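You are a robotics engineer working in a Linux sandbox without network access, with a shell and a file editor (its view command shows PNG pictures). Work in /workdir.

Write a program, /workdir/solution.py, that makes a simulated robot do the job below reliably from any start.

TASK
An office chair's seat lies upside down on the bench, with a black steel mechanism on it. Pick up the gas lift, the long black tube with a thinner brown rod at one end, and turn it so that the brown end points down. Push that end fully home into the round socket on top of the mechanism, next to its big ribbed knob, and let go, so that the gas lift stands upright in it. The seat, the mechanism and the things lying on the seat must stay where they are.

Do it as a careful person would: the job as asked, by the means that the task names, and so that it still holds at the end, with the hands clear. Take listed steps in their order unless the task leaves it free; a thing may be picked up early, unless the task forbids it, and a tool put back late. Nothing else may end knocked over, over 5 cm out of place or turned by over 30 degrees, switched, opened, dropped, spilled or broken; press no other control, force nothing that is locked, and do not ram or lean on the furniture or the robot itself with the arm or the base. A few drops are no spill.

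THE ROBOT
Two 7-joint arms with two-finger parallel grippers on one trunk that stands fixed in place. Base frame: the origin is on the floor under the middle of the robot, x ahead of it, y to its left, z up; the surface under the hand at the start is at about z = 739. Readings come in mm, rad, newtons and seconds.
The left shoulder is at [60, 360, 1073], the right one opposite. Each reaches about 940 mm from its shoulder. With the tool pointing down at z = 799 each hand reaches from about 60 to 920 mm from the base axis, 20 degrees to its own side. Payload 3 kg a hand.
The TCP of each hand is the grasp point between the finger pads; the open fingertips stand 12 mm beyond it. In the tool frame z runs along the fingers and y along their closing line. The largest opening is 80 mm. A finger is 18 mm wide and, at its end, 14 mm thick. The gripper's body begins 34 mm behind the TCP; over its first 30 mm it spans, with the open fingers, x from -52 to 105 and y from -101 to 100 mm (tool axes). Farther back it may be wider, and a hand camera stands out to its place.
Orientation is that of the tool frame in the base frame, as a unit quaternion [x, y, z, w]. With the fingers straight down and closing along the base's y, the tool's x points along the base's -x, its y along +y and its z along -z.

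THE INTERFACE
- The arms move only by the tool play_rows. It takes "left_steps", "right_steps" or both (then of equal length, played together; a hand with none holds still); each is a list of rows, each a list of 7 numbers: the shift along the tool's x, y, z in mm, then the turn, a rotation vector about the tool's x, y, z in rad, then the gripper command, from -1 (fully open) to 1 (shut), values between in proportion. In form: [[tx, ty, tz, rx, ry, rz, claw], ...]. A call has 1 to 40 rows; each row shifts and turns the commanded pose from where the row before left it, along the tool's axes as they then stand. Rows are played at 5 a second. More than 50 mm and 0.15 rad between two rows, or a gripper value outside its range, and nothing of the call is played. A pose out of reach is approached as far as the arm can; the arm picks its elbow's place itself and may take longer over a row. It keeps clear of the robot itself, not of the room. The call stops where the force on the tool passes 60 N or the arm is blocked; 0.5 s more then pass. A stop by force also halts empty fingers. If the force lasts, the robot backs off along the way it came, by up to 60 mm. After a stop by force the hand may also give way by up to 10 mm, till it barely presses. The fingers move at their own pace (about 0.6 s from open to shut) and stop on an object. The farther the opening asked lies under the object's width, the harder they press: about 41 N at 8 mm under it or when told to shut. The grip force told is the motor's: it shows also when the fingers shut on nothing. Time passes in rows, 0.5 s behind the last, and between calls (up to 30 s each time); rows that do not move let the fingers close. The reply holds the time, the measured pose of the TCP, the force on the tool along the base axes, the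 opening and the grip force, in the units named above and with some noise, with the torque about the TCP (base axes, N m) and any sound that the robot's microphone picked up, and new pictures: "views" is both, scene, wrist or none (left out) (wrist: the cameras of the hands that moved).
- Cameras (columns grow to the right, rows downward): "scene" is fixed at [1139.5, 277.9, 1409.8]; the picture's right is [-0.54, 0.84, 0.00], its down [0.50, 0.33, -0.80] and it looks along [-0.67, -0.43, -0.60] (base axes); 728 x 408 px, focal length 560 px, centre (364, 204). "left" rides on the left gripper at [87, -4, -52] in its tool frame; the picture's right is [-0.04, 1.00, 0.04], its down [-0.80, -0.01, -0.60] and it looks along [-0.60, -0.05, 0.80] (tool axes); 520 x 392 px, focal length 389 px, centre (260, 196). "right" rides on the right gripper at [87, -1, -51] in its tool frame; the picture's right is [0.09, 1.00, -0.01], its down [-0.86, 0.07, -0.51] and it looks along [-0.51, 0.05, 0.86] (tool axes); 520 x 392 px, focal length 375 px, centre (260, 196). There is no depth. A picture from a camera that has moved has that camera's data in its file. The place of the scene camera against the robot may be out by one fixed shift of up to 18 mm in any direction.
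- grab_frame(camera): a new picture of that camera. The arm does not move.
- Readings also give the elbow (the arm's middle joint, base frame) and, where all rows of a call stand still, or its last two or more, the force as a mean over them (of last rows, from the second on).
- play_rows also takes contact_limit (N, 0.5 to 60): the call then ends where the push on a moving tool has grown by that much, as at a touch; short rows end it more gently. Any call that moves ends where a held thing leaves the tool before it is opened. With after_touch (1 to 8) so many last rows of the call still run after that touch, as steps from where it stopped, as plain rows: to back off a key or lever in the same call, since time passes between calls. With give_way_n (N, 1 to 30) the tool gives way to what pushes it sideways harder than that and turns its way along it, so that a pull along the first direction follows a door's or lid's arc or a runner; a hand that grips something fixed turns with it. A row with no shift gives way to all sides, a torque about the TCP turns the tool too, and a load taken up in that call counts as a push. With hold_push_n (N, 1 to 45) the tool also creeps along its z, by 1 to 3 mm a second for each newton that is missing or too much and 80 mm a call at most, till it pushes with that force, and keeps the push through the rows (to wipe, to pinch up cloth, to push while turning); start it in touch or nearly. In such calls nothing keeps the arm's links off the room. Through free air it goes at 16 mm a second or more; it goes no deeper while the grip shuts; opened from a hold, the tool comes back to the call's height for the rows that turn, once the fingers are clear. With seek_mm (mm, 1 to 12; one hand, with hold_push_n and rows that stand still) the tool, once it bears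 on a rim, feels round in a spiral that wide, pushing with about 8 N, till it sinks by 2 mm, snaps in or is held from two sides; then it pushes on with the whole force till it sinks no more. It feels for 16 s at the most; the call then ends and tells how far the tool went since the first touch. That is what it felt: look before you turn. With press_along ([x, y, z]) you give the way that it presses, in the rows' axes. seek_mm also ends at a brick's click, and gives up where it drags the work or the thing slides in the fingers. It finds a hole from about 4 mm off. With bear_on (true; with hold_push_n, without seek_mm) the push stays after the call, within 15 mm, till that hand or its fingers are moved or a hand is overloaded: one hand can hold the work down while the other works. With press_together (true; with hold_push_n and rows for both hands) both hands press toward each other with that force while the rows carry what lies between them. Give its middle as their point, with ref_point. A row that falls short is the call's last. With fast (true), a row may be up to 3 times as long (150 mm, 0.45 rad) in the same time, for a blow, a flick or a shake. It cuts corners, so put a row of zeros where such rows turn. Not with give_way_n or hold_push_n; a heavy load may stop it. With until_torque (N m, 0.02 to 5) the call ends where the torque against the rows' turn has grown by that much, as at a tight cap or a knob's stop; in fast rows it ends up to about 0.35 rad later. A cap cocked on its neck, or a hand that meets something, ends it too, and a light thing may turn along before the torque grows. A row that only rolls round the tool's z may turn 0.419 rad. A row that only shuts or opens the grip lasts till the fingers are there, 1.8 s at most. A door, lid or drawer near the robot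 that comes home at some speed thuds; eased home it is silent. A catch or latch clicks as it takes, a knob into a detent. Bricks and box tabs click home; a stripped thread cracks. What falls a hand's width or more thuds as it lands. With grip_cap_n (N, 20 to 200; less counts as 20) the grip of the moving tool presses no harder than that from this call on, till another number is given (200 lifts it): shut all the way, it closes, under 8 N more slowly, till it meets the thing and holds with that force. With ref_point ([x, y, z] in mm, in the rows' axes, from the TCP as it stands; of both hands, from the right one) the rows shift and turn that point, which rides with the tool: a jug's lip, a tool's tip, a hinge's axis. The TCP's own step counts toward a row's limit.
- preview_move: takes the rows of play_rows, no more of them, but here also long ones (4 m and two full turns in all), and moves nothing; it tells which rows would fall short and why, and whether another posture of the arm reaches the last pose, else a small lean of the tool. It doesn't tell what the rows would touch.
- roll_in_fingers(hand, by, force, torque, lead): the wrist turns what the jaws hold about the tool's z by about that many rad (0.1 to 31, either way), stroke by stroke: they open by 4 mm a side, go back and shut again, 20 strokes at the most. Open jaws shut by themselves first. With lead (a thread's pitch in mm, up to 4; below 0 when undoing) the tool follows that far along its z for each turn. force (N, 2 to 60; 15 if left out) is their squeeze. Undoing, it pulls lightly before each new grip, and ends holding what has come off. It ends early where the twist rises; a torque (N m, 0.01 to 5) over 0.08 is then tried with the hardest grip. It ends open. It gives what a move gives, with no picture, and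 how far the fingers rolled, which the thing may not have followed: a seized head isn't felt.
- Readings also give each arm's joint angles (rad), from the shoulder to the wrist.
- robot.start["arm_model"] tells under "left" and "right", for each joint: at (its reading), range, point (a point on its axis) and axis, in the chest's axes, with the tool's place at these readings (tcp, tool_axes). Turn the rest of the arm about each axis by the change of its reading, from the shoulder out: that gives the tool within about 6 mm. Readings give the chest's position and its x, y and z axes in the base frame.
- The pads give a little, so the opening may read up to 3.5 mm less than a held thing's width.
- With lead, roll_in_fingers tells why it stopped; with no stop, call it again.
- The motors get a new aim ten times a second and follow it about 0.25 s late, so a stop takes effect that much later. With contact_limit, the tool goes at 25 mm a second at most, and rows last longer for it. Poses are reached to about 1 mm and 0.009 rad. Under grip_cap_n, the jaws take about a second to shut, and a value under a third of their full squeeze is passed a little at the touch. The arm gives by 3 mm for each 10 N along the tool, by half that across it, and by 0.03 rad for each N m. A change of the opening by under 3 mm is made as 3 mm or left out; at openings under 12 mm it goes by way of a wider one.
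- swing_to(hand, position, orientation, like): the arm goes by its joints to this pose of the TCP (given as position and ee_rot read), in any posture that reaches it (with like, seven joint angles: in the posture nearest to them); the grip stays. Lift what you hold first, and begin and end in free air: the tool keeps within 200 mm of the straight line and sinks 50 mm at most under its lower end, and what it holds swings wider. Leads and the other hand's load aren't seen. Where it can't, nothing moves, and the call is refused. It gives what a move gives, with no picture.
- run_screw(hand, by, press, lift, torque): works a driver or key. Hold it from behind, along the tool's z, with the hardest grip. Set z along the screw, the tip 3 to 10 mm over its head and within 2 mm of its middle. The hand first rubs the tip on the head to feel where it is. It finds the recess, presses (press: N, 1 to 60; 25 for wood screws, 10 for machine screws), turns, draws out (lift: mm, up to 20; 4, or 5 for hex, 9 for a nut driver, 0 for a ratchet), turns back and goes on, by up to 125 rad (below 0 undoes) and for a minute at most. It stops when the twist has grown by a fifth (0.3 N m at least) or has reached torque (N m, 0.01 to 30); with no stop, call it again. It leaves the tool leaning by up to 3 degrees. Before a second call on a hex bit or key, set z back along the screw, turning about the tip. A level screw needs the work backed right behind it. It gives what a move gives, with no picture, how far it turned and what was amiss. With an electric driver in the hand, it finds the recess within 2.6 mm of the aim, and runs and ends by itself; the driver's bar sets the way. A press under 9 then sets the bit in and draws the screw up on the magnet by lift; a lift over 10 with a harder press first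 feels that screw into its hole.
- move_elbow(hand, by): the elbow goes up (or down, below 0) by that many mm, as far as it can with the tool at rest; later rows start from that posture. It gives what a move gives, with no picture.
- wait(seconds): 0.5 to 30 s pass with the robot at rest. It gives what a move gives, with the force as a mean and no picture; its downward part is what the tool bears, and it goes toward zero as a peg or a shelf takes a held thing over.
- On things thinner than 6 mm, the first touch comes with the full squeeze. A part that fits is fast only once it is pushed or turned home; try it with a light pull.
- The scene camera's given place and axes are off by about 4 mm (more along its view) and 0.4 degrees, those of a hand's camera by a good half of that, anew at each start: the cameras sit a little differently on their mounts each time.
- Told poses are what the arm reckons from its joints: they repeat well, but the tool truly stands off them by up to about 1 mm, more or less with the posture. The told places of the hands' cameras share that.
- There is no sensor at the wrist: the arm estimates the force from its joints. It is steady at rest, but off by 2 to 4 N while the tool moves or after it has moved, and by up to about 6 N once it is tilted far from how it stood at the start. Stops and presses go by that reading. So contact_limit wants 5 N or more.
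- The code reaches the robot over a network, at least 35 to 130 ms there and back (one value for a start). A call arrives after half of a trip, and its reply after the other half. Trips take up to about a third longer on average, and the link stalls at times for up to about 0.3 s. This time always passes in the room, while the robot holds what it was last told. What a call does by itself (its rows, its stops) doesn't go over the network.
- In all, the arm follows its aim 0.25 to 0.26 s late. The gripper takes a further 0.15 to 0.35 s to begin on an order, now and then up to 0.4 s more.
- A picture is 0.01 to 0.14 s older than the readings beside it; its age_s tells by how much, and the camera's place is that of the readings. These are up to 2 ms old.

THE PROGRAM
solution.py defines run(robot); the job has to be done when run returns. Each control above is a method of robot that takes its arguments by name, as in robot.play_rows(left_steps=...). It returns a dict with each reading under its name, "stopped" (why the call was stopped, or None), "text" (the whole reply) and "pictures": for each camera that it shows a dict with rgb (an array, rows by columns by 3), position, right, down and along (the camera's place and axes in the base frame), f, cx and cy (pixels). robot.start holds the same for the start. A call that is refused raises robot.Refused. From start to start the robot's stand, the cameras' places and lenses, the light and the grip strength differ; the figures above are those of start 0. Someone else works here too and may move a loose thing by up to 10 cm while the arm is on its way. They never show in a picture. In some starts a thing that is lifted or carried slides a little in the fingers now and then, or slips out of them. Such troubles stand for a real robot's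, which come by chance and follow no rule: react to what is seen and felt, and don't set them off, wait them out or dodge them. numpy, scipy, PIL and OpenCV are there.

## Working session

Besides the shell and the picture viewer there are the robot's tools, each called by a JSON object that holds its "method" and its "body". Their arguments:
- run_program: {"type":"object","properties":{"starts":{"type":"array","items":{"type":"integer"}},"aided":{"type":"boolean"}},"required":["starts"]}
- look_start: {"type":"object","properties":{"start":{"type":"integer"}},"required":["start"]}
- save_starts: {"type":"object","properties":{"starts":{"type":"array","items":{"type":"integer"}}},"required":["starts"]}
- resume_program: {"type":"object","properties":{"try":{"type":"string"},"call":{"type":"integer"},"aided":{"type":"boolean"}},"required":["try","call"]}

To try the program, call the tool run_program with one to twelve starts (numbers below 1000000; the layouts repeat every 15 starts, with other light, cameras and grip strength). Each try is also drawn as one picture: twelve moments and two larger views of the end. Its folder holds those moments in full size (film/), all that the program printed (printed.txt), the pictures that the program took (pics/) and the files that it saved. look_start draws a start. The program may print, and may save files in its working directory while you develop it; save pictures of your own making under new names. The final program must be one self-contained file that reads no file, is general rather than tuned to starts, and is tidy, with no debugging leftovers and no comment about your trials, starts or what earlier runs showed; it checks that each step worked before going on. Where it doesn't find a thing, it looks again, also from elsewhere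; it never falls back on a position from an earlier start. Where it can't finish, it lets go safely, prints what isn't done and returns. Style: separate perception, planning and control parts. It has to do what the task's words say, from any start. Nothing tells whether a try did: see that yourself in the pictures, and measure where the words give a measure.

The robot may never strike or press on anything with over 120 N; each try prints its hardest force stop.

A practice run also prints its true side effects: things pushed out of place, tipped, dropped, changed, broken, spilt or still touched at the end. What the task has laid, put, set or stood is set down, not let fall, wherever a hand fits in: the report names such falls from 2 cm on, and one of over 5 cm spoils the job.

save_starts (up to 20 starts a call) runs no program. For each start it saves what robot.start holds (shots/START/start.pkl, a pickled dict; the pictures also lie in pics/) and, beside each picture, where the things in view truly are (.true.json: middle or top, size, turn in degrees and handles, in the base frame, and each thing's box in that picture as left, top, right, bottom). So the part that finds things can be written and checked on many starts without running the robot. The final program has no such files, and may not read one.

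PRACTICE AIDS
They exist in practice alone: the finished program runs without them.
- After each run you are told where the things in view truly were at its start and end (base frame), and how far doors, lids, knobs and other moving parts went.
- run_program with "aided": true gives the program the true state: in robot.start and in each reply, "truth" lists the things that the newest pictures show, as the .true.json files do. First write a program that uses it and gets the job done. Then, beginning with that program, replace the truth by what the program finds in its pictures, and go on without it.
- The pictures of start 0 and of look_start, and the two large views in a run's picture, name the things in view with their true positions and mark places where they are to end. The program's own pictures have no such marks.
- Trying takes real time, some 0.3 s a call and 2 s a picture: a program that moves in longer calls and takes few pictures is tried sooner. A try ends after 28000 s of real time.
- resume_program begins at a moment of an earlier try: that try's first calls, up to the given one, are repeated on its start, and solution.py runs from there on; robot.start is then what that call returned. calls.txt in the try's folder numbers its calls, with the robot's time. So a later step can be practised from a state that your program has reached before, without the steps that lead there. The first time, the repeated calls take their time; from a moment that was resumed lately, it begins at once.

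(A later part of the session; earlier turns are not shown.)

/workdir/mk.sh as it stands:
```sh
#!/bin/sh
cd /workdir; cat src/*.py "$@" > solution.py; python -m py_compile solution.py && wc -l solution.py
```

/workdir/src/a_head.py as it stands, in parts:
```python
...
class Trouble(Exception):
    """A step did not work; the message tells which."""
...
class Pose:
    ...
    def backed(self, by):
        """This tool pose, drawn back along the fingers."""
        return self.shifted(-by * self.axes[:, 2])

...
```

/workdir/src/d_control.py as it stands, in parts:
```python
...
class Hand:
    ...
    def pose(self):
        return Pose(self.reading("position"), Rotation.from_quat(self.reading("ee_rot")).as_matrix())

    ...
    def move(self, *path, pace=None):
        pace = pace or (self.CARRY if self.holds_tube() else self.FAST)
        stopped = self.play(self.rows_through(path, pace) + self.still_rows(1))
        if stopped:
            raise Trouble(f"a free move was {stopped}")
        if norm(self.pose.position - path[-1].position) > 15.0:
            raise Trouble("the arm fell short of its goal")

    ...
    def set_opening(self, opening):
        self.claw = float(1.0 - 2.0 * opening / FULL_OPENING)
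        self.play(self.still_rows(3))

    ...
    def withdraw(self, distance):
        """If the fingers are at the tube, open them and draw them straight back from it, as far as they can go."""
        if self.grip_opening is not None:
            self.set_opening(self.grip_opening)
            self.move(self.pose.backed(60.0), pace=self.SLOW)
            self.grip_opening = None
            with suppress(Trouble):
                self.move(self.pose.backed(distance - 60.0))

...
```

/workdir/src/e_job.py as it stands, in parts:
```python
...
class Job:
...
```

```bash
cd /workdir && cat src/c_planning.py; cat dev/wrap.py; cat dev/T dev/S
```

```text
# ======================================================================================================
# Planning
# ======================================================================================================

@dataclass(frozen=True)
class Build:
    """What planning needs to know of an arm. inward is the sign of y that points to the other arm."""
    shoulder: np.ndarray
    inward: float
    camera: Pose

    def viewing_pose(self, eye, target):
        along = unit(target - eye)
        return Pose(eye, axes_from(along, np.cross(UP, along))) @ self.camera.inverse()

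    def from_shoulder(self, offset):
        return self.shoulder + np.array([1.0, self.inward, 1.0]) * offset

    def rest_pose(self):
        return Pose(self.from_shoulder([370.0, 0.0, 180.0]), axes_from(-UP, [-1.0, 0.0, 0.0]))

    def lookouts(self, target):
        """Three poses above the near side of the bench that look at a target."""
        return [self.viewing_pose(self.from_shoulder(eye), target) for eye in SURVEY_EYES]

    def beyond(self, pose):
        """A pose a little farther out. If the arm reaches that too, its elbow won't lock straight."""
        return pose.shifted(20.0 * unit(pose.position - self.shoulder))

    def level_yaws(self, point):
        """Ways for level fingers to point at a place. Straight out from the shoulder the wrist would lock."""
        return azimuth(point - self.shoulder) + self.inward * np.radians([48.0, 39.0, 30.0])

    def watch_arcs(self, socket, holder_yaw):
        """Arcs of poses that look at the socket, each well clear of a hand that holds the gas lift over it."""
        for first, last in ((125.0, 175.0), (110.0, 160.0), (97.0, 143.0), (85.0, 125.0), (75.0, 112.0)):
            yaws = holder_yaw + self.inward * np.radians(np.linspace(first, last, 3))
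            yield [self.viewing_pose(socket.mouth - WATCH_RANGE * heading(yaw, WATCH_DIP), socket.mouth + 50.0 * UP)
                   for yaw in yaws]


@dataclass(frozen=True)
class Grip:
    """A way to take the gas lift: where along it, from which direction, and from how far to look on the way."""
    station: float
    way: np.ndarray
    stand_offs: tuple
    spare_opening: float

    def pose(self, lift):
        camera_side = lift.axis if self.station > ROD_END else -lift.axis
        return Pose(lift.point(self.station), axes_from(across(self.way, lift.axis), camera_side)).backed(1.0)

    def entry(self, lift):
        """A pose before the grip that stays clear of the gas lift even if that has been moved."""
        pose = self.pose(lift).backed(230.0)
        return pose.at_height(max(pose.position[2], lift.point(LENGTH)[2] + 50.0))

    def opening(self, lift):
        return min(2.0 * lift.radius(self.station) + self.spare_opening, FULL_OPENING)


def side_grip(station, yaw):
    return Grip(station, heading(yaw), (200.0, 120.0, 65.0), FULL_OPENING)


def top_grip(station, lean):
    return Grip(station, unit(lean - UP), (220.0, 130.0, 65.0), 17.0)


def side_towards(lift, point):
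    """The level direction across a lying gas lift that faces a point."""
    side = unit(np.cross(lift.axis, UP))
    return side * np.copysign(1.0, side @ (point - lift.tip))


def grips_for(build, lift, socket):
    """Ways to pick the gas lift up, best first.

    A standing one is taken high up, over the things around it. A lying one is taken at its centre of mass,
    with the wrist leaning so that the hand's body clears the seat, or at worst by its near end."""
    if lift.tilt() < STANDING_TILT:
        return [side_grip(HIGH_STATION, yaw) for yaw in build.level_yaws(lift.tip)]
    to_seat = side_towards(lift, socket.mouth)
    outward = unit(across(lift.point(BALANCE_STATION) - build.shoulder))
    near_end = min(END_STATIONS, key=lambda station: norm(lift.point(station) - build.shoulder))
    leans = (0.18 * to_seat, 0.35 * to_seat, 0.0 * to_seat, 0.5 * outward)
    return [top_grip(BALANCE_STATION, lean) for lean in leans] + [top_grip(near_end, 0.35 * outward)]


def rolling_strokes(lift, socket, count):
    """Where shut fingertips bear on top of a lying tube, stroke by stroke, and their shift away from the seat.

    The tube rolls half as far as the fingertips go."""
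    shift = -36.0 * side_towards(lift, socket.mouth)
    pose = Pose(lift.point(BALANCE_STATION), axes_from(across(-UP, lift.axis), lift.axis))
    on_top = pose.backed(lift.radius(BALANCE_STATION) + FINGERTIP)
    return [on_top.shifted(stroke * shift / 2.0) for stroke in range(count)], shift


def holding_pose(held, tip, axis, way):
    """The tool pose, with the fingers pointing a way, that puts the held gas lift (in the tool's frame) at a place."""
    axes = axes_from(axis, way) @ axes_from(held.axis, [0.0, 0.0, 1.0]).T
    return Pose(tip - axes @ held.tip, axes)


def upright_pose(held, tip, yaw):
    return holding_pose(held, tip, UP, heading(yaw))


def straightened(held, pose):
    """This pose, turned on the spot so that the held gas lift is upright."""
    return Pose(pose.position, rotation_onto(held.placed(pose).axis, UP) @ pose.axes)


def clearing_shift(lift, socket, pull=0.0):
    """The level shift that draws a gas lift along its axis by pull, and its tip out from under the seat's lever."""
    outward = across(lift.tip + pull * lift.axis - socket.mouth)
    under_lever = lift.tilt() > STANDING_TILT and socket.mouth[2] - lift.tip[2] > SEAT_DEPTH * lift.scale
    return pull * across(lift.axis) + under_lever * max(LEVER_REACH * lift.scale + 40.0 - norm(outward), 0.0) * unit(outward)


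def righting_path(held, pose, socket, yaw, pull):
    """Tip the gas lift up about its tip.

    It stays low and over the strip where it lay, so that it can't fall far or off the bench."""
    lift = held.placed(pose)
    wrist_over_seat = unit(across(lift.tip - socket.mouth)) @ heading(yaw) > 0.5
    draw = clearing_shift(lift, socket, pull) + (70.0 if wrist_over_seat else 10.0) * UP
    tilt = rotation_vector(rotation_onto(lift.axis, UP))
    roll = rotation_vector((rotation(tilt) @ pose.axes).T @ upright_pose(held, lift.tip, yaw).axes)
    path = []
    for share in np.linspace(0.0, 1.0, 7)[1:]:
        axes = rotation(share * tilt) @ pose.axes @ rotation(share * roll)
        path.append(Pose(lift.tip + min(2.0 * share, 1.0) * draw - axes @ held.tip, axes))
    return path


def raised(held, pose, socket):
    """The pose straight over this one at which the tip is high enough to be carried."""
    return pose.shifted(max(socket.mouth[2] + CARRY_HEIGHT - held.placed(pose).tip[2], 0.0) * UP)


def lifting_path(held, pose, socket, yaw, pull=0.0):
    """Off the bench, upright if need be, and straight up."""
    path = [pose.shifted(15.0 * UP)]
    if held.placed(pose).tilt() > STANDING_TILT:
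        path += righting_path(held, path[0], socket, yaw, pull)
    return path + [raised(held, path[-1], socket)]


def hoisting_path(held, pose, socket):
    """Off the bench, clear of the lever and straight up, for an arm that can only turn the gas lift in free air."""
    clear = pose.shifted(15.0 * UP + clearing_shift(held.placed(pose), socket))
    return [pose.shifted(15.0 * UP), clear, raised(held, clear, socket).shifted(KNOB_HEIGHT * UP)]


def carrying_paths(held, tip, socket, knob, yaw):
    """Ways from where the tip is to over the socket, best first. They rise only on their last leg.

    The tip is lower than the knob, so it has to go round that. It had better go round the lever too,
    because a load that came down on its paddle would tip the mechanism."""
    seat = Pose(socket.mouth + CARRY_HEIGHT * UP, axes_from(UP, knob - socket.mouth))
    to_knob, to_lever, _ = seat.inverse().place(tip) / held.scale
    detours = [[(0.0, np.copysign(KNOB_DETOUR, to_lever), 0.0)] if to_knob > 20.0 else []]
    if to_lever > LEVER_REACH and to_knob > -LEVER_DETOUR:
        detours.insert(0, [(-LEVER_DETOUR, LEVER_REACH + 30.0, 0.0)])
    return [[upright_pose(held, seat.place(held.scale * np.array(corner)), yaw) for corner in detour]
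            + [upright_pose(held, socket.mouth + ARRIVAL_HEIGHT * UP, yaw)] for detour in detours]


def hovering_path(held, pose, hover):
    """Up until the tip is clear, across and upright, and down until the tip is at the hovering place."""
    tip, goal = held.placed(pose).tip, upright_pose(held, hover, azimuth(pose.axes[:, 2]))
    height = max(tip[2], hover[2] + (KNOB_HEIGHT if norm(across(hover - tip)) > 30.0 else 0.0))
    return [pose.shifted((height - tip[2]) * UP), goal.shifted((height - hover[2]) * UP), goal]


def insertion_path(build, held, socket, yaw):
    """The way over and into the socket, with some room to spare for corrections."""
    mouth = socket.mouth + 20.0 * unit(across(socket.mouth - build.shoulder))
    return [upright_pose(held, mouth + height * UP, yaw) for height in (2.0 * ARRIVAL_HEIGHT, -2.0 * SOCKET_DEPTH)]


def meeting_place(socket):
    """Where the rod's tip hangs while both hands can reach the tube."""
    return np.array([600.0, 0.0, socket.mouth[2] + CARRY_HEIGHT])



# ---- dev logging ----
import pickle as _pk, sys as _sys, traceback as _tb
np.set_printoptions(precision=2,suppress=True,linewidth=250)
_LOG=open('log.txt','w'); _REC=[]; _T={}; _PICS=[]
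def _log(*a): print(*a,file=_LOG); _LOG.flush()
def _tl():
    g=np.array(_T['gas lift']['centre']); o=np.array(_T['gas lift outer tube']['centre']); k=_T['gas lift']['size'][2]/180
    a=unit(o-g); return GasLift(g-a*90*k,a,k)
def _ts():
    k=_T['gas lift']['size'][2]/180; return Socket(np.array(_T['tilt housing']['pivot'])+UP*48.8*k,k)
def _who(n=2):
    f=_sys._getframe(n); o=[]
    while f:
        if f.f_code.co_name in dir(Job) and f.f_code.co_name!='carry_on': o.append(f.f_code.co_name)
        f=f.f_back
    return '<'.join(o[:2])
_call=Link.call; _N=[0]
def _c(self,control,**a):
    r=_call(self,control,**a); _N[0]+=1
    for t in r.get('truth') or []: _T[t['name']]=t
    side='left' if 'left_steps' in a or a.get('hand')=='left' or a.get('camera')=='left' else 'right'
    g=lambda k:np.array(self.readings[side+'_'+k])
    if control=='preview_move':
        if 'every row' not in r['text']: _log(_N[0],'  preview',_who(),r['text'][:230])
    elif control=='grab_frame': _log(_N[0],'  look',side,'#%d'%len(_PICS))
    else: _log(_N[0],'t',r.get('t'),_who(),control[:5],side[0],{k:v for k,v in a.items() if k in('hold_push_n','contact_limit')} or '',g('position'),'F',g('ft_force'),'w',g('grip_width'),'q',g('joint angles'),r.get('heard') or '',r['stopped'] or '', 'SHORT' if 'short' in r['text'] else '')
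    return r
Link.call=_c
_vi=View.__init__
def _v(self,p):
    _vi(self,p); self.n=len(_PICS); _PICS.append((dict(p),dict(_T)))
View.__init__=_v
def _err(s):
    try:
        if isinstance(s,tuple): return ' | '.join(map(_err,s))
        if isinstance(s,GasLift):
            o=f'lift {s.tip} ax {s.axis*57.3} k {s.scale:.3f}'
            if _T: L=_tl(); o+=f' err tip {s.tip-L.tip} s260 {s.point(260)-L.point(260)} k {s.scale/L.scale:.3f}'
            return o
        if isinstance(s,Socket):
            o=f'sock {s.mouth} k {s.scale:.3f}'
            if _T: S=_ts(); o+=f' err {s.mouth-S.mouth} k {s.scale/S.scale:.3f}'
            return o
    except KeyError: pass
    return str(s)
def _plain(x):
    if isinstance(x,View): return ('view',x.n)
    if isinstance(x,(list,tuple)): return [_plain(y) for y in x]
    if isinstance(x,GasLift): return ('lift',x.tip,x.axis,x.scale)
    if isinstance(x,Socket): return ('socket',x.mouth,x.scale)
    return x
def _spy(name):
    f=globals()[name]
    def g(*a,**k):
        _REC.append([name,_plain(a),None]); r=f(*a,**k); _REC[-1][2]=_plain(r); _log('    >>',name,_err(r)); return r
    globals()[name]=g
for _n in('find_gas_lift','find_socket','follow_gas_lift','locate_together','locate_held','check_gas_lift'): _spy(_n)
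_ti=Trouble.__init__
def _t(self,*a): _ti(self,*a); _log('!! TROUBLE',*a)
Trouble.__init__=_t
_run=run
def run(robot):
    if len(robot.start['pictures'])<3:
        robot.start['pictures']={s:robot.grab_frame(camera=s)['pictures'][s] for s in('left','right')}
    for t in robot.start.get('truth') or []: _T[t['name']]=t
    try: _run(robot)
    except Trouble: pass
    except Exception: print(_tb.format_exc()[-700:])
    finally: _pk.dump((_PICS,_REC),open('rec.pkl','wb'))
#!/bin/sh
/workdir/dev/S $1 "${2:-find_gas|locate_held|TROUBLE|swing|thud|snap|STOP|stopped|SHORT|raise_upright play}" 260 | sed -e 's/stopped in row \([0-9]*\).*left the tool.*/LEFT \1/' -e 's/stopped in row \([0-9]*\).*/STOP \1/' -e 's/_gas_lift//' -e "s/{'contact_limit': 8.0}/C/" -e "s/'hold_push_n': //" -e 's/ t [0-9.]*//' | grep -v "check_hold<.* w " | cut -c1-${3:-140}
#!/bin/sh
grep -E "$2" /workdir/runs/$1/log.txt | sed -e 's/ q \[[^]]*\]//' -e 's/  */ /g' -e 's/play_ //' | cut -c1-${3:-200}
```

```bash
cd /workdir && ls runs/041_start139; sed -n 80,112p runs/041_start139/calls.txt | cut -c1-200; grep -n "" runs/041_start139/log.txt | sed -n 95,150p | cut -c1-330
```

```text
calls.txt
film
film.png
log.txt
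pics
printed.txt
rec.pkl
solution.py
80 87.7 s preview_move
81 87.8 s preview_move
82 87.9 s preview_move
83 88.0 s preview_move
84 88.2 s preview_move
85 88.3 s preview_move
86 88.4 s preview_move
87 88.6 s preview_move
88 88.7 s preview_move
89 88.8 s preview_move
90 90.3 s play_rows
91 93.7 s play_rows
92 95.3 s wait
93 95.4 s preview_move
94 96.5 s play_rows
95 98.3 s play_rows
96 99.7 s play_rows
97 101.4 s wait
98 101.5 s preview_move
99 102.5 s play_rows
100 103.8 s play_rows
101 104.6 s play_rows
102 106.2 s wait
103 106.3 s preview_move
104 107.4 s play_rows
105 108.6 s play_rows
106 109.6 s play_rows
107 111.3 s wait
108 111.4 s preview_move
109 112.4 s play_rows
110 113.7 s play_rows
111 114.5 s play_rows
112 116.1 s wait
95:102 t 106.2 clear_empty_hands wait r  [ 682.9 -223.7  815.8] F [-0.4  3.2 -0.9] w 63.7 q [-0.16  1.54  0.47  0.46  0.39  2.08 -0.  ]   
96:104 t 107.4 clear_empty_hands play_ l  [ 429.9  360.4 1253. ] F [-1.2 -1.2  0.2] w 80.0 q [-0.05 -0.57  0.03  2.16  0.02  1.56 -0.02]   
97:105 t 108.6 clear_empty_hands play_ r  [ 682.9 -223.7  815.8] F [-0.2  3.2 -0.8] w 63.7 q [-0.16  1.54  0.47  0.46  0.39  2.08 -0.  ]   
98:106 t 109.6 clear_empty_hands play_ r  [ 683.1 -225.3  818. ] F [0.5 3.  0.3] w 63.7 q [-0.22  1.53  0.62  0.51  0.25  2.05  0.02]   SHORT
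99:!! TROUBLE the arm fell short of its goal
100:107 t 111.3 clear_empty_hands wait r  [ 683.  -225.3  817.7] F [ 0.5  3.2 -0.3] w 63.7 q [-0.22  1.54  0.62  0.51  0.25  2.05  0.02]   
101:109 t 112.4 clear_empty_hands play_ l  [ 429.7  360.2 1253.2] F [-1.5 -0.8  1.4] w 80.0 q [-0.05 -0.58  0.03  2.16  0.02  1.55 -0.02]   
102:110 t 113.7 clear_empty_hands play_ r  [ 683.1 -225.1  817.7] F [ 0.8  3.4 -0.5] w 63.7 q [-0.21  1.54  0.62  0.5   0.25  2.05  0.02]   
103:111 t 114.5 clear_empty_hands play_ r  [ 683.2 -227.5  818.4] F [ 1.3  3.3 -0.9] w 63.7 q [-0.21  1.57  0.65  0.45  0.23  2.08  0.03]   SHORT
104:!! TROUBLE the arm fell short of its goal
105:112 t 116.1 clear_empty_hands wait r  [ 683.1 -227.2  818.4] F [ 1.3  3.6 -1. ] w 63.7 q [-0.21  1.56  0.65  0.45  0.23  2.08  0.03]   
106:114 t 117.3 clear_empty_hands play_ l  [ 429.8  360.1 1253.1] F [-1.4 -0.8  1.4] w 80.0 q [-0.05 -0.58  0.03  2.16  0.02  1.55 -0.02]   
107:115 t 118.5 clear_empty_hands play_ r  [ 683.1 -227.1  818.4] F [ 1.3  3.4 -1. ] w 63.7 q [-0.21  1.56  0.65  0.45  0.23  2.08  0.03]   
108:116 t 119.5 clear_empty_hands play_ r  [ 683.4 -228.   818.4] F [ 1.3  4.8 -0.1] w 63.7 q [-0.2   1.57  0.65  0.44  0.22  2.08  0.04]   SHORT
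109:!! TROUBLE the arm fell short of its goal
110:117 t 121.2 clear_empty_hands wait r  [ 683.4 -228.   818.4] F [1.3 4.8 0.2] w 63.7 q [-0.2   1.57  0.65  0.44  0.22  2.08  0.04]   
111:119 t 122.3 clear_empty_hands play_ l  [ 429.8  360.2 1253.1] F [-2.2 -0.2  1. ] w 80.0 q [-0.04 -0.58  0.03  2.16  0.02  1.56 -0.02]   
112:120 t 123.6 clear_empty_hands play_ r  [ 683.4 -228.   818.4] F [1.4 4.8 0.2] w 63.7 q [-0.2   1.57  0.65  0.44  0.22  2.08  0.04]   
113:121 t 124.5 clear_empty_hands play_ r  [ 684.1 -229.4  819.3] F [1.3 5.7 0.6] w 63.7 q [-0.22  1.56  0.66  0.46  0.22  2.07  0.03]   SHORT
114:!! TROUBLE the arm fell short of its goal
115:122 t 126.2 clear_empty_hands wait r  [ 684.1 -229.6  819.2] F [1.2 5.7 0.5] w 63.7 q [-0.22  1.56  0.66  0.46  0.22  2.07  0.03]   
116:124 t 127.3 clear_empty_hands play_ l  [ 430.8  360.1 1252. ] F [-1.9 -1.3  0.9] w 80.0 q [-0.05 -0.58  0.03  2.16  0.02  1.55 -0.02]   
117:125 t 128.6 clear_empty_hands play_ r  [ 684.1 -229.6  819.3] F [1.1 5.5 0.6] w 63.7 q [-0.22  1.56  0.66  0.46  0.22  2.07  0.03]   
118:126 t 129.4 clear_empty_hands play_ r  [ 684.6 -230.4  820.4] F [ 0.8  6.2 -0.4] w 63.7 q [-0.22  1.56  0.66  0.46  0.21  2.07  0.03]   SHORT
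119:!! TROUBLE the arm fell short of its goal
120:127 t 131.0 clear_empty_hands wait r  [ 684.5 -230.3  820.2] F [ 0.7  6.1 -0.5] w 63.7 q [-0.22  1.56  0.66  0.46  0.21  2.07  0.03]   
121:129 t 132.2 clear_empty_hands play_ l  [ 430.7  360.  1253.1] F [-1.2 -1.   1.2] w 80.0 q [-0.05 -0.58  0.03  2.16  0.02  1.55 -0.02]   
122:130 t 133.4 clear_empty_hands play_ r  [ 684.5 -230.3  820.2] F [ 0.7  6.2 -0.5] w 63.7 q [-0.22  1.56  0.66  0.46  0.21  2.07  0.03]   
123:131 t 134.5 clear_empty_hands play_ r  [ 684.8 -230.9  820.9] F [ 1.2  3.4 -1.5] w 63.7 q [-0.26  1.55  0.75  0.51  0.13  2.05  0.05]   SHORT
124:!! TROUBLE the arm fell short of its goal
125:132 t 136.1 clear_empty_hands wait r  [ 684.7 -231.5  820.4] F [ 1.   3.6 -1.4] w 63.7 q [-0.26  1.55  0.74  0.51  0.13  2.05  0.05]   
126:134 t 137.3 clear_empty_hands play_ l  [ 430.   360.1 1253. ] F [-0.6 -1.   0.5] w 80.0 q [-0.05 -0.57  0.03  2.16  0.02  1.56 -0.02]   
127:135 t 138.5 clear_empty_hands play_ r  [ 684.8 -231.5  820.5] F [ 0.8  3.8 -1.4] w 63.7 q [-0.25  1.56  0.75  0.5   0.13  2.05  0.05]   
128:136 t 139.4 clear_empty_hands play_ r  [ 685.1 -232.   821.2] F [ 0.7  3.8 -0.9] w 63.7 q [-0.25  1.56  0.75  0.49  0.13  2.06  0.05]   SHORT
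129:!! TROUBLE the arm fell short of its goal
130:137 t 141.0 clear_empty_hands wait r  [ 685.1 -232.1  821.3] F [ 0.7  3.6 -0.8] w 63.7 q [-0.25  1.56  0.75  0.49  0.13  2.06  0.05]   
131:139 t 142.2 clear_empty_hands play_ l  [ 429.9  360.1 1253. ] F [-0.8 -0.2  0.8] w 80.0 q [-0.05 -0.58  0.03  2.16  0.02  1.55 -0.02]   
132:140 t 143.4 clear_empty_hands play_ r  [ 685.1 -232.1  821.3] F [ 0.8  4.  -0.3] w 63.7 q [-0.25  1.56  0.75  0.49  0.13  2.06  0.05]   
133:141 t 144.3 clear_empty_hands play_ r  [ 685.  -233.4  821.3] F [ 1.3  6.  -1. ] w 63.7 q [-0.23  1.58  0.75  0.43  0.13  2.08  0.05]   SHORT
134:!! TROUBLE the arm fell short of its goal
135:142 t 145.9 clear_empty_hands wait r  [ 685.2 -233.9  821.8] F [ 0.9  4.5 -0.3] w 63.7 q [-0.23  1.58  0.75  0.44  0.13  2.08  0.05]   
136:144 t 147.1 clear_empty_hands play_ l  [ 429.9  360.2 1253. ] F [-0.7 -0.8 -0.3] w 80.0 q [-0.05 -0.58  0.03  2.16  0.02  1.55 -0.02]   
137:145 t 148.3 clear_empty_hands play_ r  [ 685.2 -233.9  821.8] F [ 0.8  4.7 -0.2] w 63.7 q [-0.23  1.58  0.75  0.44  0.13  2.08  0.05]   
138:146 t 149.2 clear_empty_hands play_ r  [ 685.4 -234.7  822. ] F [ 0.2  3.7 -1.2] w 63.7 q [-0.24  1.58  0.76  0.45  0.12  2.08  0.05]   SHORT
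139:!! TROUBLE the arm fell short of its goal
140:147 t 150.9 clear_empty_hands wait r  [ 685.4 -235.1  822.5] F [-0.3  3.1 -0.5] w 63.7 q [-0.24  1.58  0.76  0.45  0.12  2.08  0.05]   
141:149 t 152.2 clear_empty_hands play_ l  [ 430.4  360.1 1252.8] F [-0.8 -0.2  0.5] w 80.0 q [-0.05 -0.57  0.03  2.16  0.02  1.56 -0.02]   
142:150 t 153.5 clear_empty_hands play_ r  [ 685.3 -235.1  822.5] F [-0.1  3.  -0.4] w 63.7 q [-0.24  1.58  0.76  0.45  0.12  2.08  0.05]   
143:151 t 154.3 clear_empty_hands play_ r  [ 685.8 -236.2  823.2] F [-0.8  2.7  0. ] w 63.7 q [-0.25  1.57  0.76  0.46  0.12  2.08  0.05]   SHORT
144:!! TROUBLE the arm fell short of its goal
145:152 t 155.9 clear_empty_hands<give_up wait r  [ 685.8 -236.3  823.1] F [-0.8  2.8 -0.1] w 63.7 q [-0.25  1.57  0.76  0.46  0.12  2.08  0.05]   
146:154 t 157.1 clear_empty_hands<give_up play_ l  [ 430.2  360.  1252.9] F [-1.4 -1.2 -0.1] w 80.0 q [-0.05 -0.58  0.03  2.16  0.02  1.55 -0.02]   
147:155 t 158.3 clear_empty_hands<give_up play_ r  [ 685.8 -236.3  823.1] F [-0.5  2.7 -0.1] w 63.7 q [-0.25  1.57  0.76  0.46  0.12  2.08  0.05]   
148:156 t 159.2 clear_empty_hands<give_up play_ r  [ 685.5 -237.1  823.5] F [-0.5  3.2 -0.8] w 63.7 q [-0.25  1.58  0.76  0.45  0.12  2.08  0.06]   SHORT
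149:!! TROUBLE the arm fell short of its goal
```

```bash
cd /workdir && grep -n "" runs/041_start139/log.txt | sed -n 55,94p | cut -c1-300
```

```text
55:65 t 67.6 survey play_ l  [ 417.9  341.6 1246.9] F [-1.9 -0.7  0.2] w 80.0 q [ 0.13 -0.69 -0.12  2.29  0.08  1.43 -0.61]   
56:66   look left #16
57:    >> find_gas_lift lift [902.97 -48.62 663.65] ax [-47.77 -31.63  -0.9 ] k 0.929 err tip [ 3.27 -3.59 -0.35] s260 [ 3.38 -4.05 -4.16] k 1.001
58:    >> find_socket sock [868.14 197.73 777.11] k 0.990 err [12.14  3.73 -3.16] k 1.067
59:68 t 73.8 choose_grip<pick play_ l  [ 430.2  360.3 1253. ] F [-3.4 -1.3  0. ] w 80.0 q [-0.05 -0.57  0.03  2.16  0.02  1.56 -0.02]   
60:70 t 77.3 pick play_ r  [ 769.8 -186.4  888.1] F [ 1.1  0.7 -0.5] w 66.2 q [ 0.04  0.82  0.22  1.33  0.01  1.06 -0.39]   
61:71 t 78.5 reach_round<take play_ r  [ 769.8 -186.6  888. ] F [ 1.   0.8 -0.6] w 63.2 q [ 0.04  0.82  0.22  1.33  0.01  1.06 -0.39]   
62:72 t 79.6 reach_round<take play_ r  [ 768.6 -185.4  878. ] F [ 1.6 -0.9  0.3] w 63.2 q [ 0.04  0.83  0.22  1.34  0.01  1.04 -0.4 ]   
63:73   look right #17
64:    >> follow_gas_lift lift [903.49 -45.68 666.85] ax [-47.99 -31.28  -1.25] k 0.933 err tip [ 3.79 -0.65  2.85] s260 [ 2.05 -0.24 -2.44] k 1.005
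65:74 t 81.0 reach_round<take play_ r  [ 759.4 -167.5  791.8] F [2.6 2.3 0.5] w 63.2 q [ 0.08  0.95  0.21  1.36  0.    0.88 -0.37]   
66:75   look right #18
67:    >> follow_gas_lift lift [904.66 -45.51 668.98] ax [-48.12 -31.07  -1.49] k 0.936 err tip [ 4.96 -0.49  4.98] s260 [ 2.03  0.44 -1.34] k 1.008
68:76 t 82.4 reach_round<take play_ r  [ 753.9 -157.4  729.2] F [ 0.3 -1.  -0.5] w 63.2 q [ 0.1   1.07  0.2   1.32 -0.01  0.81 -0.37]   
69:77   look right #19
70:    >> follow_gas_lift lift [905.12 -45.17 671.2 ] ax [-48.11 -31.08  -1.66] k 0.938 err tip [ 5.42 -0.15  7.2 ] s260 [1.96 0.33 0.13] k 1.011
71:78 t 85.9 reach_round<take play_ r {'contact_limit': 8.0} [ 749.  -145.4  667. ] F [0.4 1.5 0. ] w 63.2 q [ 0.13  1.22  0.2   1.22 -0.01  0.74 -0.37]   
72:79 t 87.5 take<pick play_ r  [ 748.9 -145.2  666.7] F [-1.3  1.6  0.7] w 45.8 q [ 0.13  1.22  0.2   1.22 -0.01  0.74 -0.37]   
73:80   preview raise_upright right hand would fall short: row 3, 4, 5, 6, 7, 8, 9, 10, 11, 12, 13, 14 (row 3: the arm is stretched; short by 10.0 mm and 0.087 rad; another posture of the arm reaches the last pose)
74:81   preview raise_upright right hand would fall short: row 3, 4, 5, 6, 7, 8, 9, 10, 11, 12, 13, 14 (row 3: the arm is stretched; short by 10.0 mm and 0.087 rad; another posture of the arm reaches the last pose)
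75:82   preview raise_upright right hand would fall short: row 3, 4, 5, 6, 7, 8, 9, 10, 11, 12, 13, 14 (row 3: the arm is stretched; short by 12.0 mm and 0.105 rad; another posture of the arm reaches the last pose)
76:83   preview raise_upright right hand would fall short: row 4, 5, 6, 7, 8, 9, 10, 11, 12, 13, 14 (row 4: the arm is stretched; short by 22.0 mm and 0.209 rad; another posture of the arm reaches the last pose)
77:84   preview raise_upright right hand would fall short: row 4, 5, 6, 7, 8, 9, 10, 11, 12, 13, 14 (row 4: the arm is stretched; short by 24.0 mm and 0.227 rad; another posture of the arm reaches the last pose)
78:85   preview raise_upright right hand would fall short: row 4, 5, 6, 7, 8, 9, 10, 11, 12, 13, 14 (row 4: the arm is stretched; short by 25.0 mm and 0.244 rad; another posture of the arm reaches the last pose)
79:86   preview raise_upright right hand would fall short: row 4, 5, 6, 7, 8, 9, 10, 11, 12, 13, 14 (row 4: the arm is stretched; short by 5.0 mm and 0.052 rad; another posture of the arm reaches the last pose)
80:87   preview raise_upright right hand would fall short: row 4, 5, 6, 7, 8, 9, 10, 11, 12, 13 (row 4: the arm is stretched; short by 6.0 mm and 0.07 rad; another posture of the arm reaches the last pose)
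81:88   preview raise_upright right hand would fall short: row 4, 5, 6, 7, 8, 9, 10, 11, 12 (row 4: the arm is stretched; short by 6.0 mm and 0.07 rad; another posture of the arm reaches the last pose)
82:90 t 90.3 raise_upright play_ r  [ 748.8 -145.1  681.6] F [ -0.9   1.6 -10.4] w 45.8 q [ 0.13  1.18  0.2   1.26 -0.01  0.75 -0.36]   
83:91 t 93.7 raise_upright play_ r  [ 662.  -202.6  805.4] F [-0.5  1.1 -0.6] w 0.0 q [-0.21  1.32  0.41  0.91  0.43  1.87 -0.1 ]  stopped in row 13 (right hand): the held thing left the tool; the commanded pose is now the measured one 
84:!! TROUBLE the gas lift slipped out of the fingers
85:92 t 95.3 clear_empty_hands wait r  [ 661.9 -202.5  805.3] F [-0.2  0.9 -0.7] w 0.0 q [-0.21  1.32  0.41  0.91  0.43  1.87 -0.1 ]   
86:94 t 96.5 clear_empty_hands play_ l  [ 430.3  359.9 1253.2] F [-2.1 -0.4  0.9] w 80.0 q [-0.05 -0.58  0.04  2.16  0.02  1.55 -0.02]   
87:95 t 98.3 clear_empty_hands play_ r  [ 661.9 -202.6  805.3] F [-0.3  0.8 -0.4] w 63.7 q [-0.21  1.32  0.41  0.91  0.43  1.87 -0.1 ]   
88:96 t 99.7 clear_empty_hands play_ r  [ 682.6 -221.9  815.1] F [ 0.4  4.9 -1.6] w 63.7 q [-0.17  1.52  0.47  0.49  0.39  2.06 -0.01]   SHORT
89:!! TROUBLE the arm fell short of its goal
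90:97 t 101.4 clear_empty_hands wait r  [ 682.4 -222.8  815.3] F [-0.5  3.2  0.2] w 63.7 q [-0.16  1.54  0.47  0.46  0.39  2.08 -0.  ]   
91:99 t 102.5 clear_empty_hands play_ l  [ 430.3  360.  1252.2] F [-1.3 -0.8  0.1] w 80.0 q [-0.05 -0.58  0.04  2.16  0.02  1.55 -0.02]   
92:100 t 103.8 clear_empty_hands play_ r  [ 682.4 -222.8  815.3] F [-0.3  3.2  0.3] w 63.7 q [-0.16  1.54  0.47  0.46  0.39  2.08 -0.  ]   
93:101 t 104.6 clear_empty_hands play_ r  [ 682.9 -223.8  815.8] F [-0.3  3.3 -0.9] w 63.7 q [-0.16  1.54  0.47  0.46  0.39  2.08 -0.  ]   SHORT
94:!! TROUBLE the arm fell short of its goal
```

View /workdir/runs/041_start139/film.png

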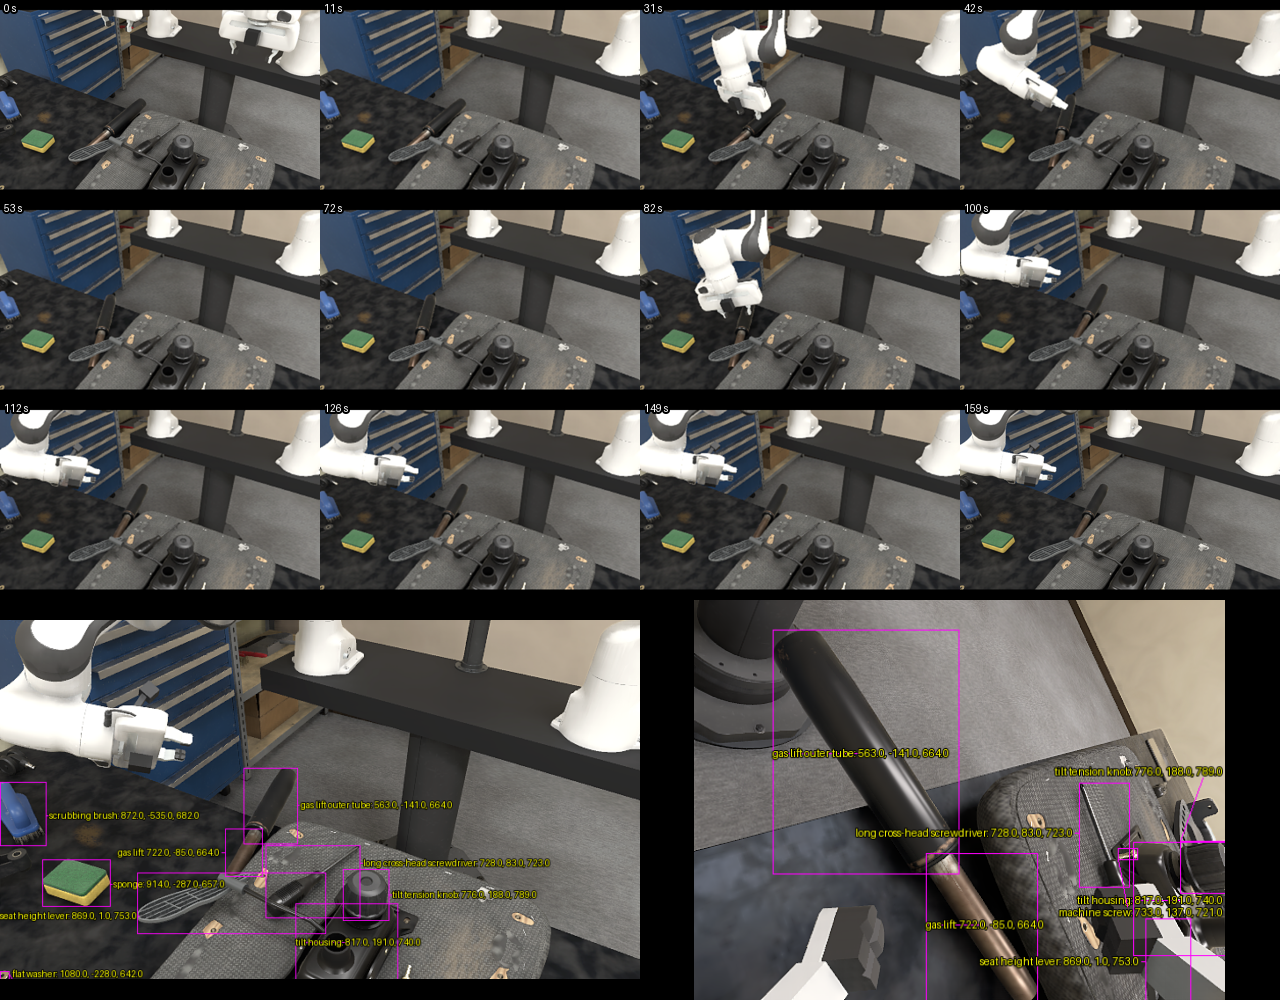

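```bash
cd /workdir && cat dev/ed.py && python - <<'E'
import re
p='src/d_control.py'; s=open(p).read()
old='''            self.set_opening(self.grip_opening)
            self.move(self.pose.backed(60.0), pace=self.SLOW)
            self.grip_opening = None
            with suppress(Trouble):
'''
new='''            self.set_opening(self.grip_opening)
            self.grip_opening = None
            self.move(self.pose.backed(60.0), pace=self.SLOW)
            with suppress(Trouble):
'''
assert old in s
open(p,'w').write(s.replace(old,new))
E
cat > dev/res139.py <<'E'

_sv=Job.survey; _first=[1]
def _survey(self):
    if _first:
        _first.pop()
        self.hands[0].easy_posture=np.array([0.065,-0.187,0.059,2.288,0.012,1.042,0.115])
        self.hands[0].claw=1.0; self.hands[0].grip_opening=63.7
        raise Trouble("resumed")
    return _sv(self)
Job.survey=_survey
E
./mk.sh dev/wrap.py dev/res139.py
```

```text
def sub(p,*pairs):
    p='/workdir/'+p; s=open(p).read()
    for a,b in pairs:
        assert s.count(a)==1,(p,a,s.count(a)); s=s.replace(a,b)
    open(p,'w').write(s)
def between(p,a,b,new):
    p='/workdir/'+p; s=open(p).read(); i=s.index(a); j=s.index(b,i) if b else len(s)
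    open(p,'w').write(s[:i]+new+s[j:])
1350 solution.py
```

{"method": "resume_program", "body": {"try": "041_start139", "call": 91, "aided": true}}

```text
start 139: the program ran to its end; ended at 900 s after 925 calls; force stops 0; side effects: gas lift on the floor; picture: runs/042_start139/film.png
truly, at the start (base frame, mm): tilt housing middle [817.0, 191.0, 740.0], turned to -0.0 degrees (shut 0.0, open 10.0); tilt tension knob middle [776.0, 187.0, 789.0], turned to 0.0 degrees (shut 0.0, open 720.0); gas lift outer tube middle [660.0, -114.0, 665.0], slid to -0.0 (shut 0.0, open 93.0); machine screw middle [733.0, 136.0, 721.0], turned -85.0 degrees; machine screw middle [805.0, 268.0, 716.0], turned 84.0 degrees; long cross-head screwdriver middle [728.0, 82.0, 723.0], turned -10.0 degrees; chair tilt mechanism middle [835.0, 192.0, 730.0], turned -85.0 degrees; gas lift middle [828.0, -110.0, 665.0], turned -89.0 degrees; chair seat middle [830.0, 191.0, 682.0], turned -85.0 degrees; seat height lever middle [869.0, 1.0, 753.0], turned to -0.0 degrees (shut 0.0, open 9.0)
truly, at the end (base frame, mm): tilt housing middle [818.0, 194.0, 740.0], turned to -0.0 degrees (shut 0.0, open 10.0)
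truly, parts that move: tilt housing turns from 0 (shut) to 10 (open) degrees: -0 at the start, -0 to -0 on the way, -0 at the end; tilt tension knob turns from 0 (shut) to 720 (open) degrees: 0 at the start, 0 to 0.3 on the way, 0.3 at the end; gas lift outer tube slides from 0 (shut) to 93 (open) mm: -0 at the start, -0 to -0 on the way, -0 at the end; seat height lever turns from 0 (shut) to 9 (open) degrees: -0 at the start, -0 to -0 on the way, -0 at the end
Setback: resumed.
Setback: the arm fell short of its goal.
Setback: the gas lift slipped out of the fingers.
Setback: the gas lift slipped out of the fingers.
Setback: no hand reaches the gas lift.
Setback: no hand reaches the gas lift.
Setback: no hand reaches the gas lift.
Setback: no hand reaches the gas lift.
Setback: no hand reaches the gas lift.
Setback: no hand reaches the gas lift.
Setback: no hand reaches the gas lift.
Setback: no hand reaches the gas lift.
Setback: no hand reaches the gas lift.
Setback: no hand reaches the gas lift.
Not done: the gas lift is not home in the socket.
```

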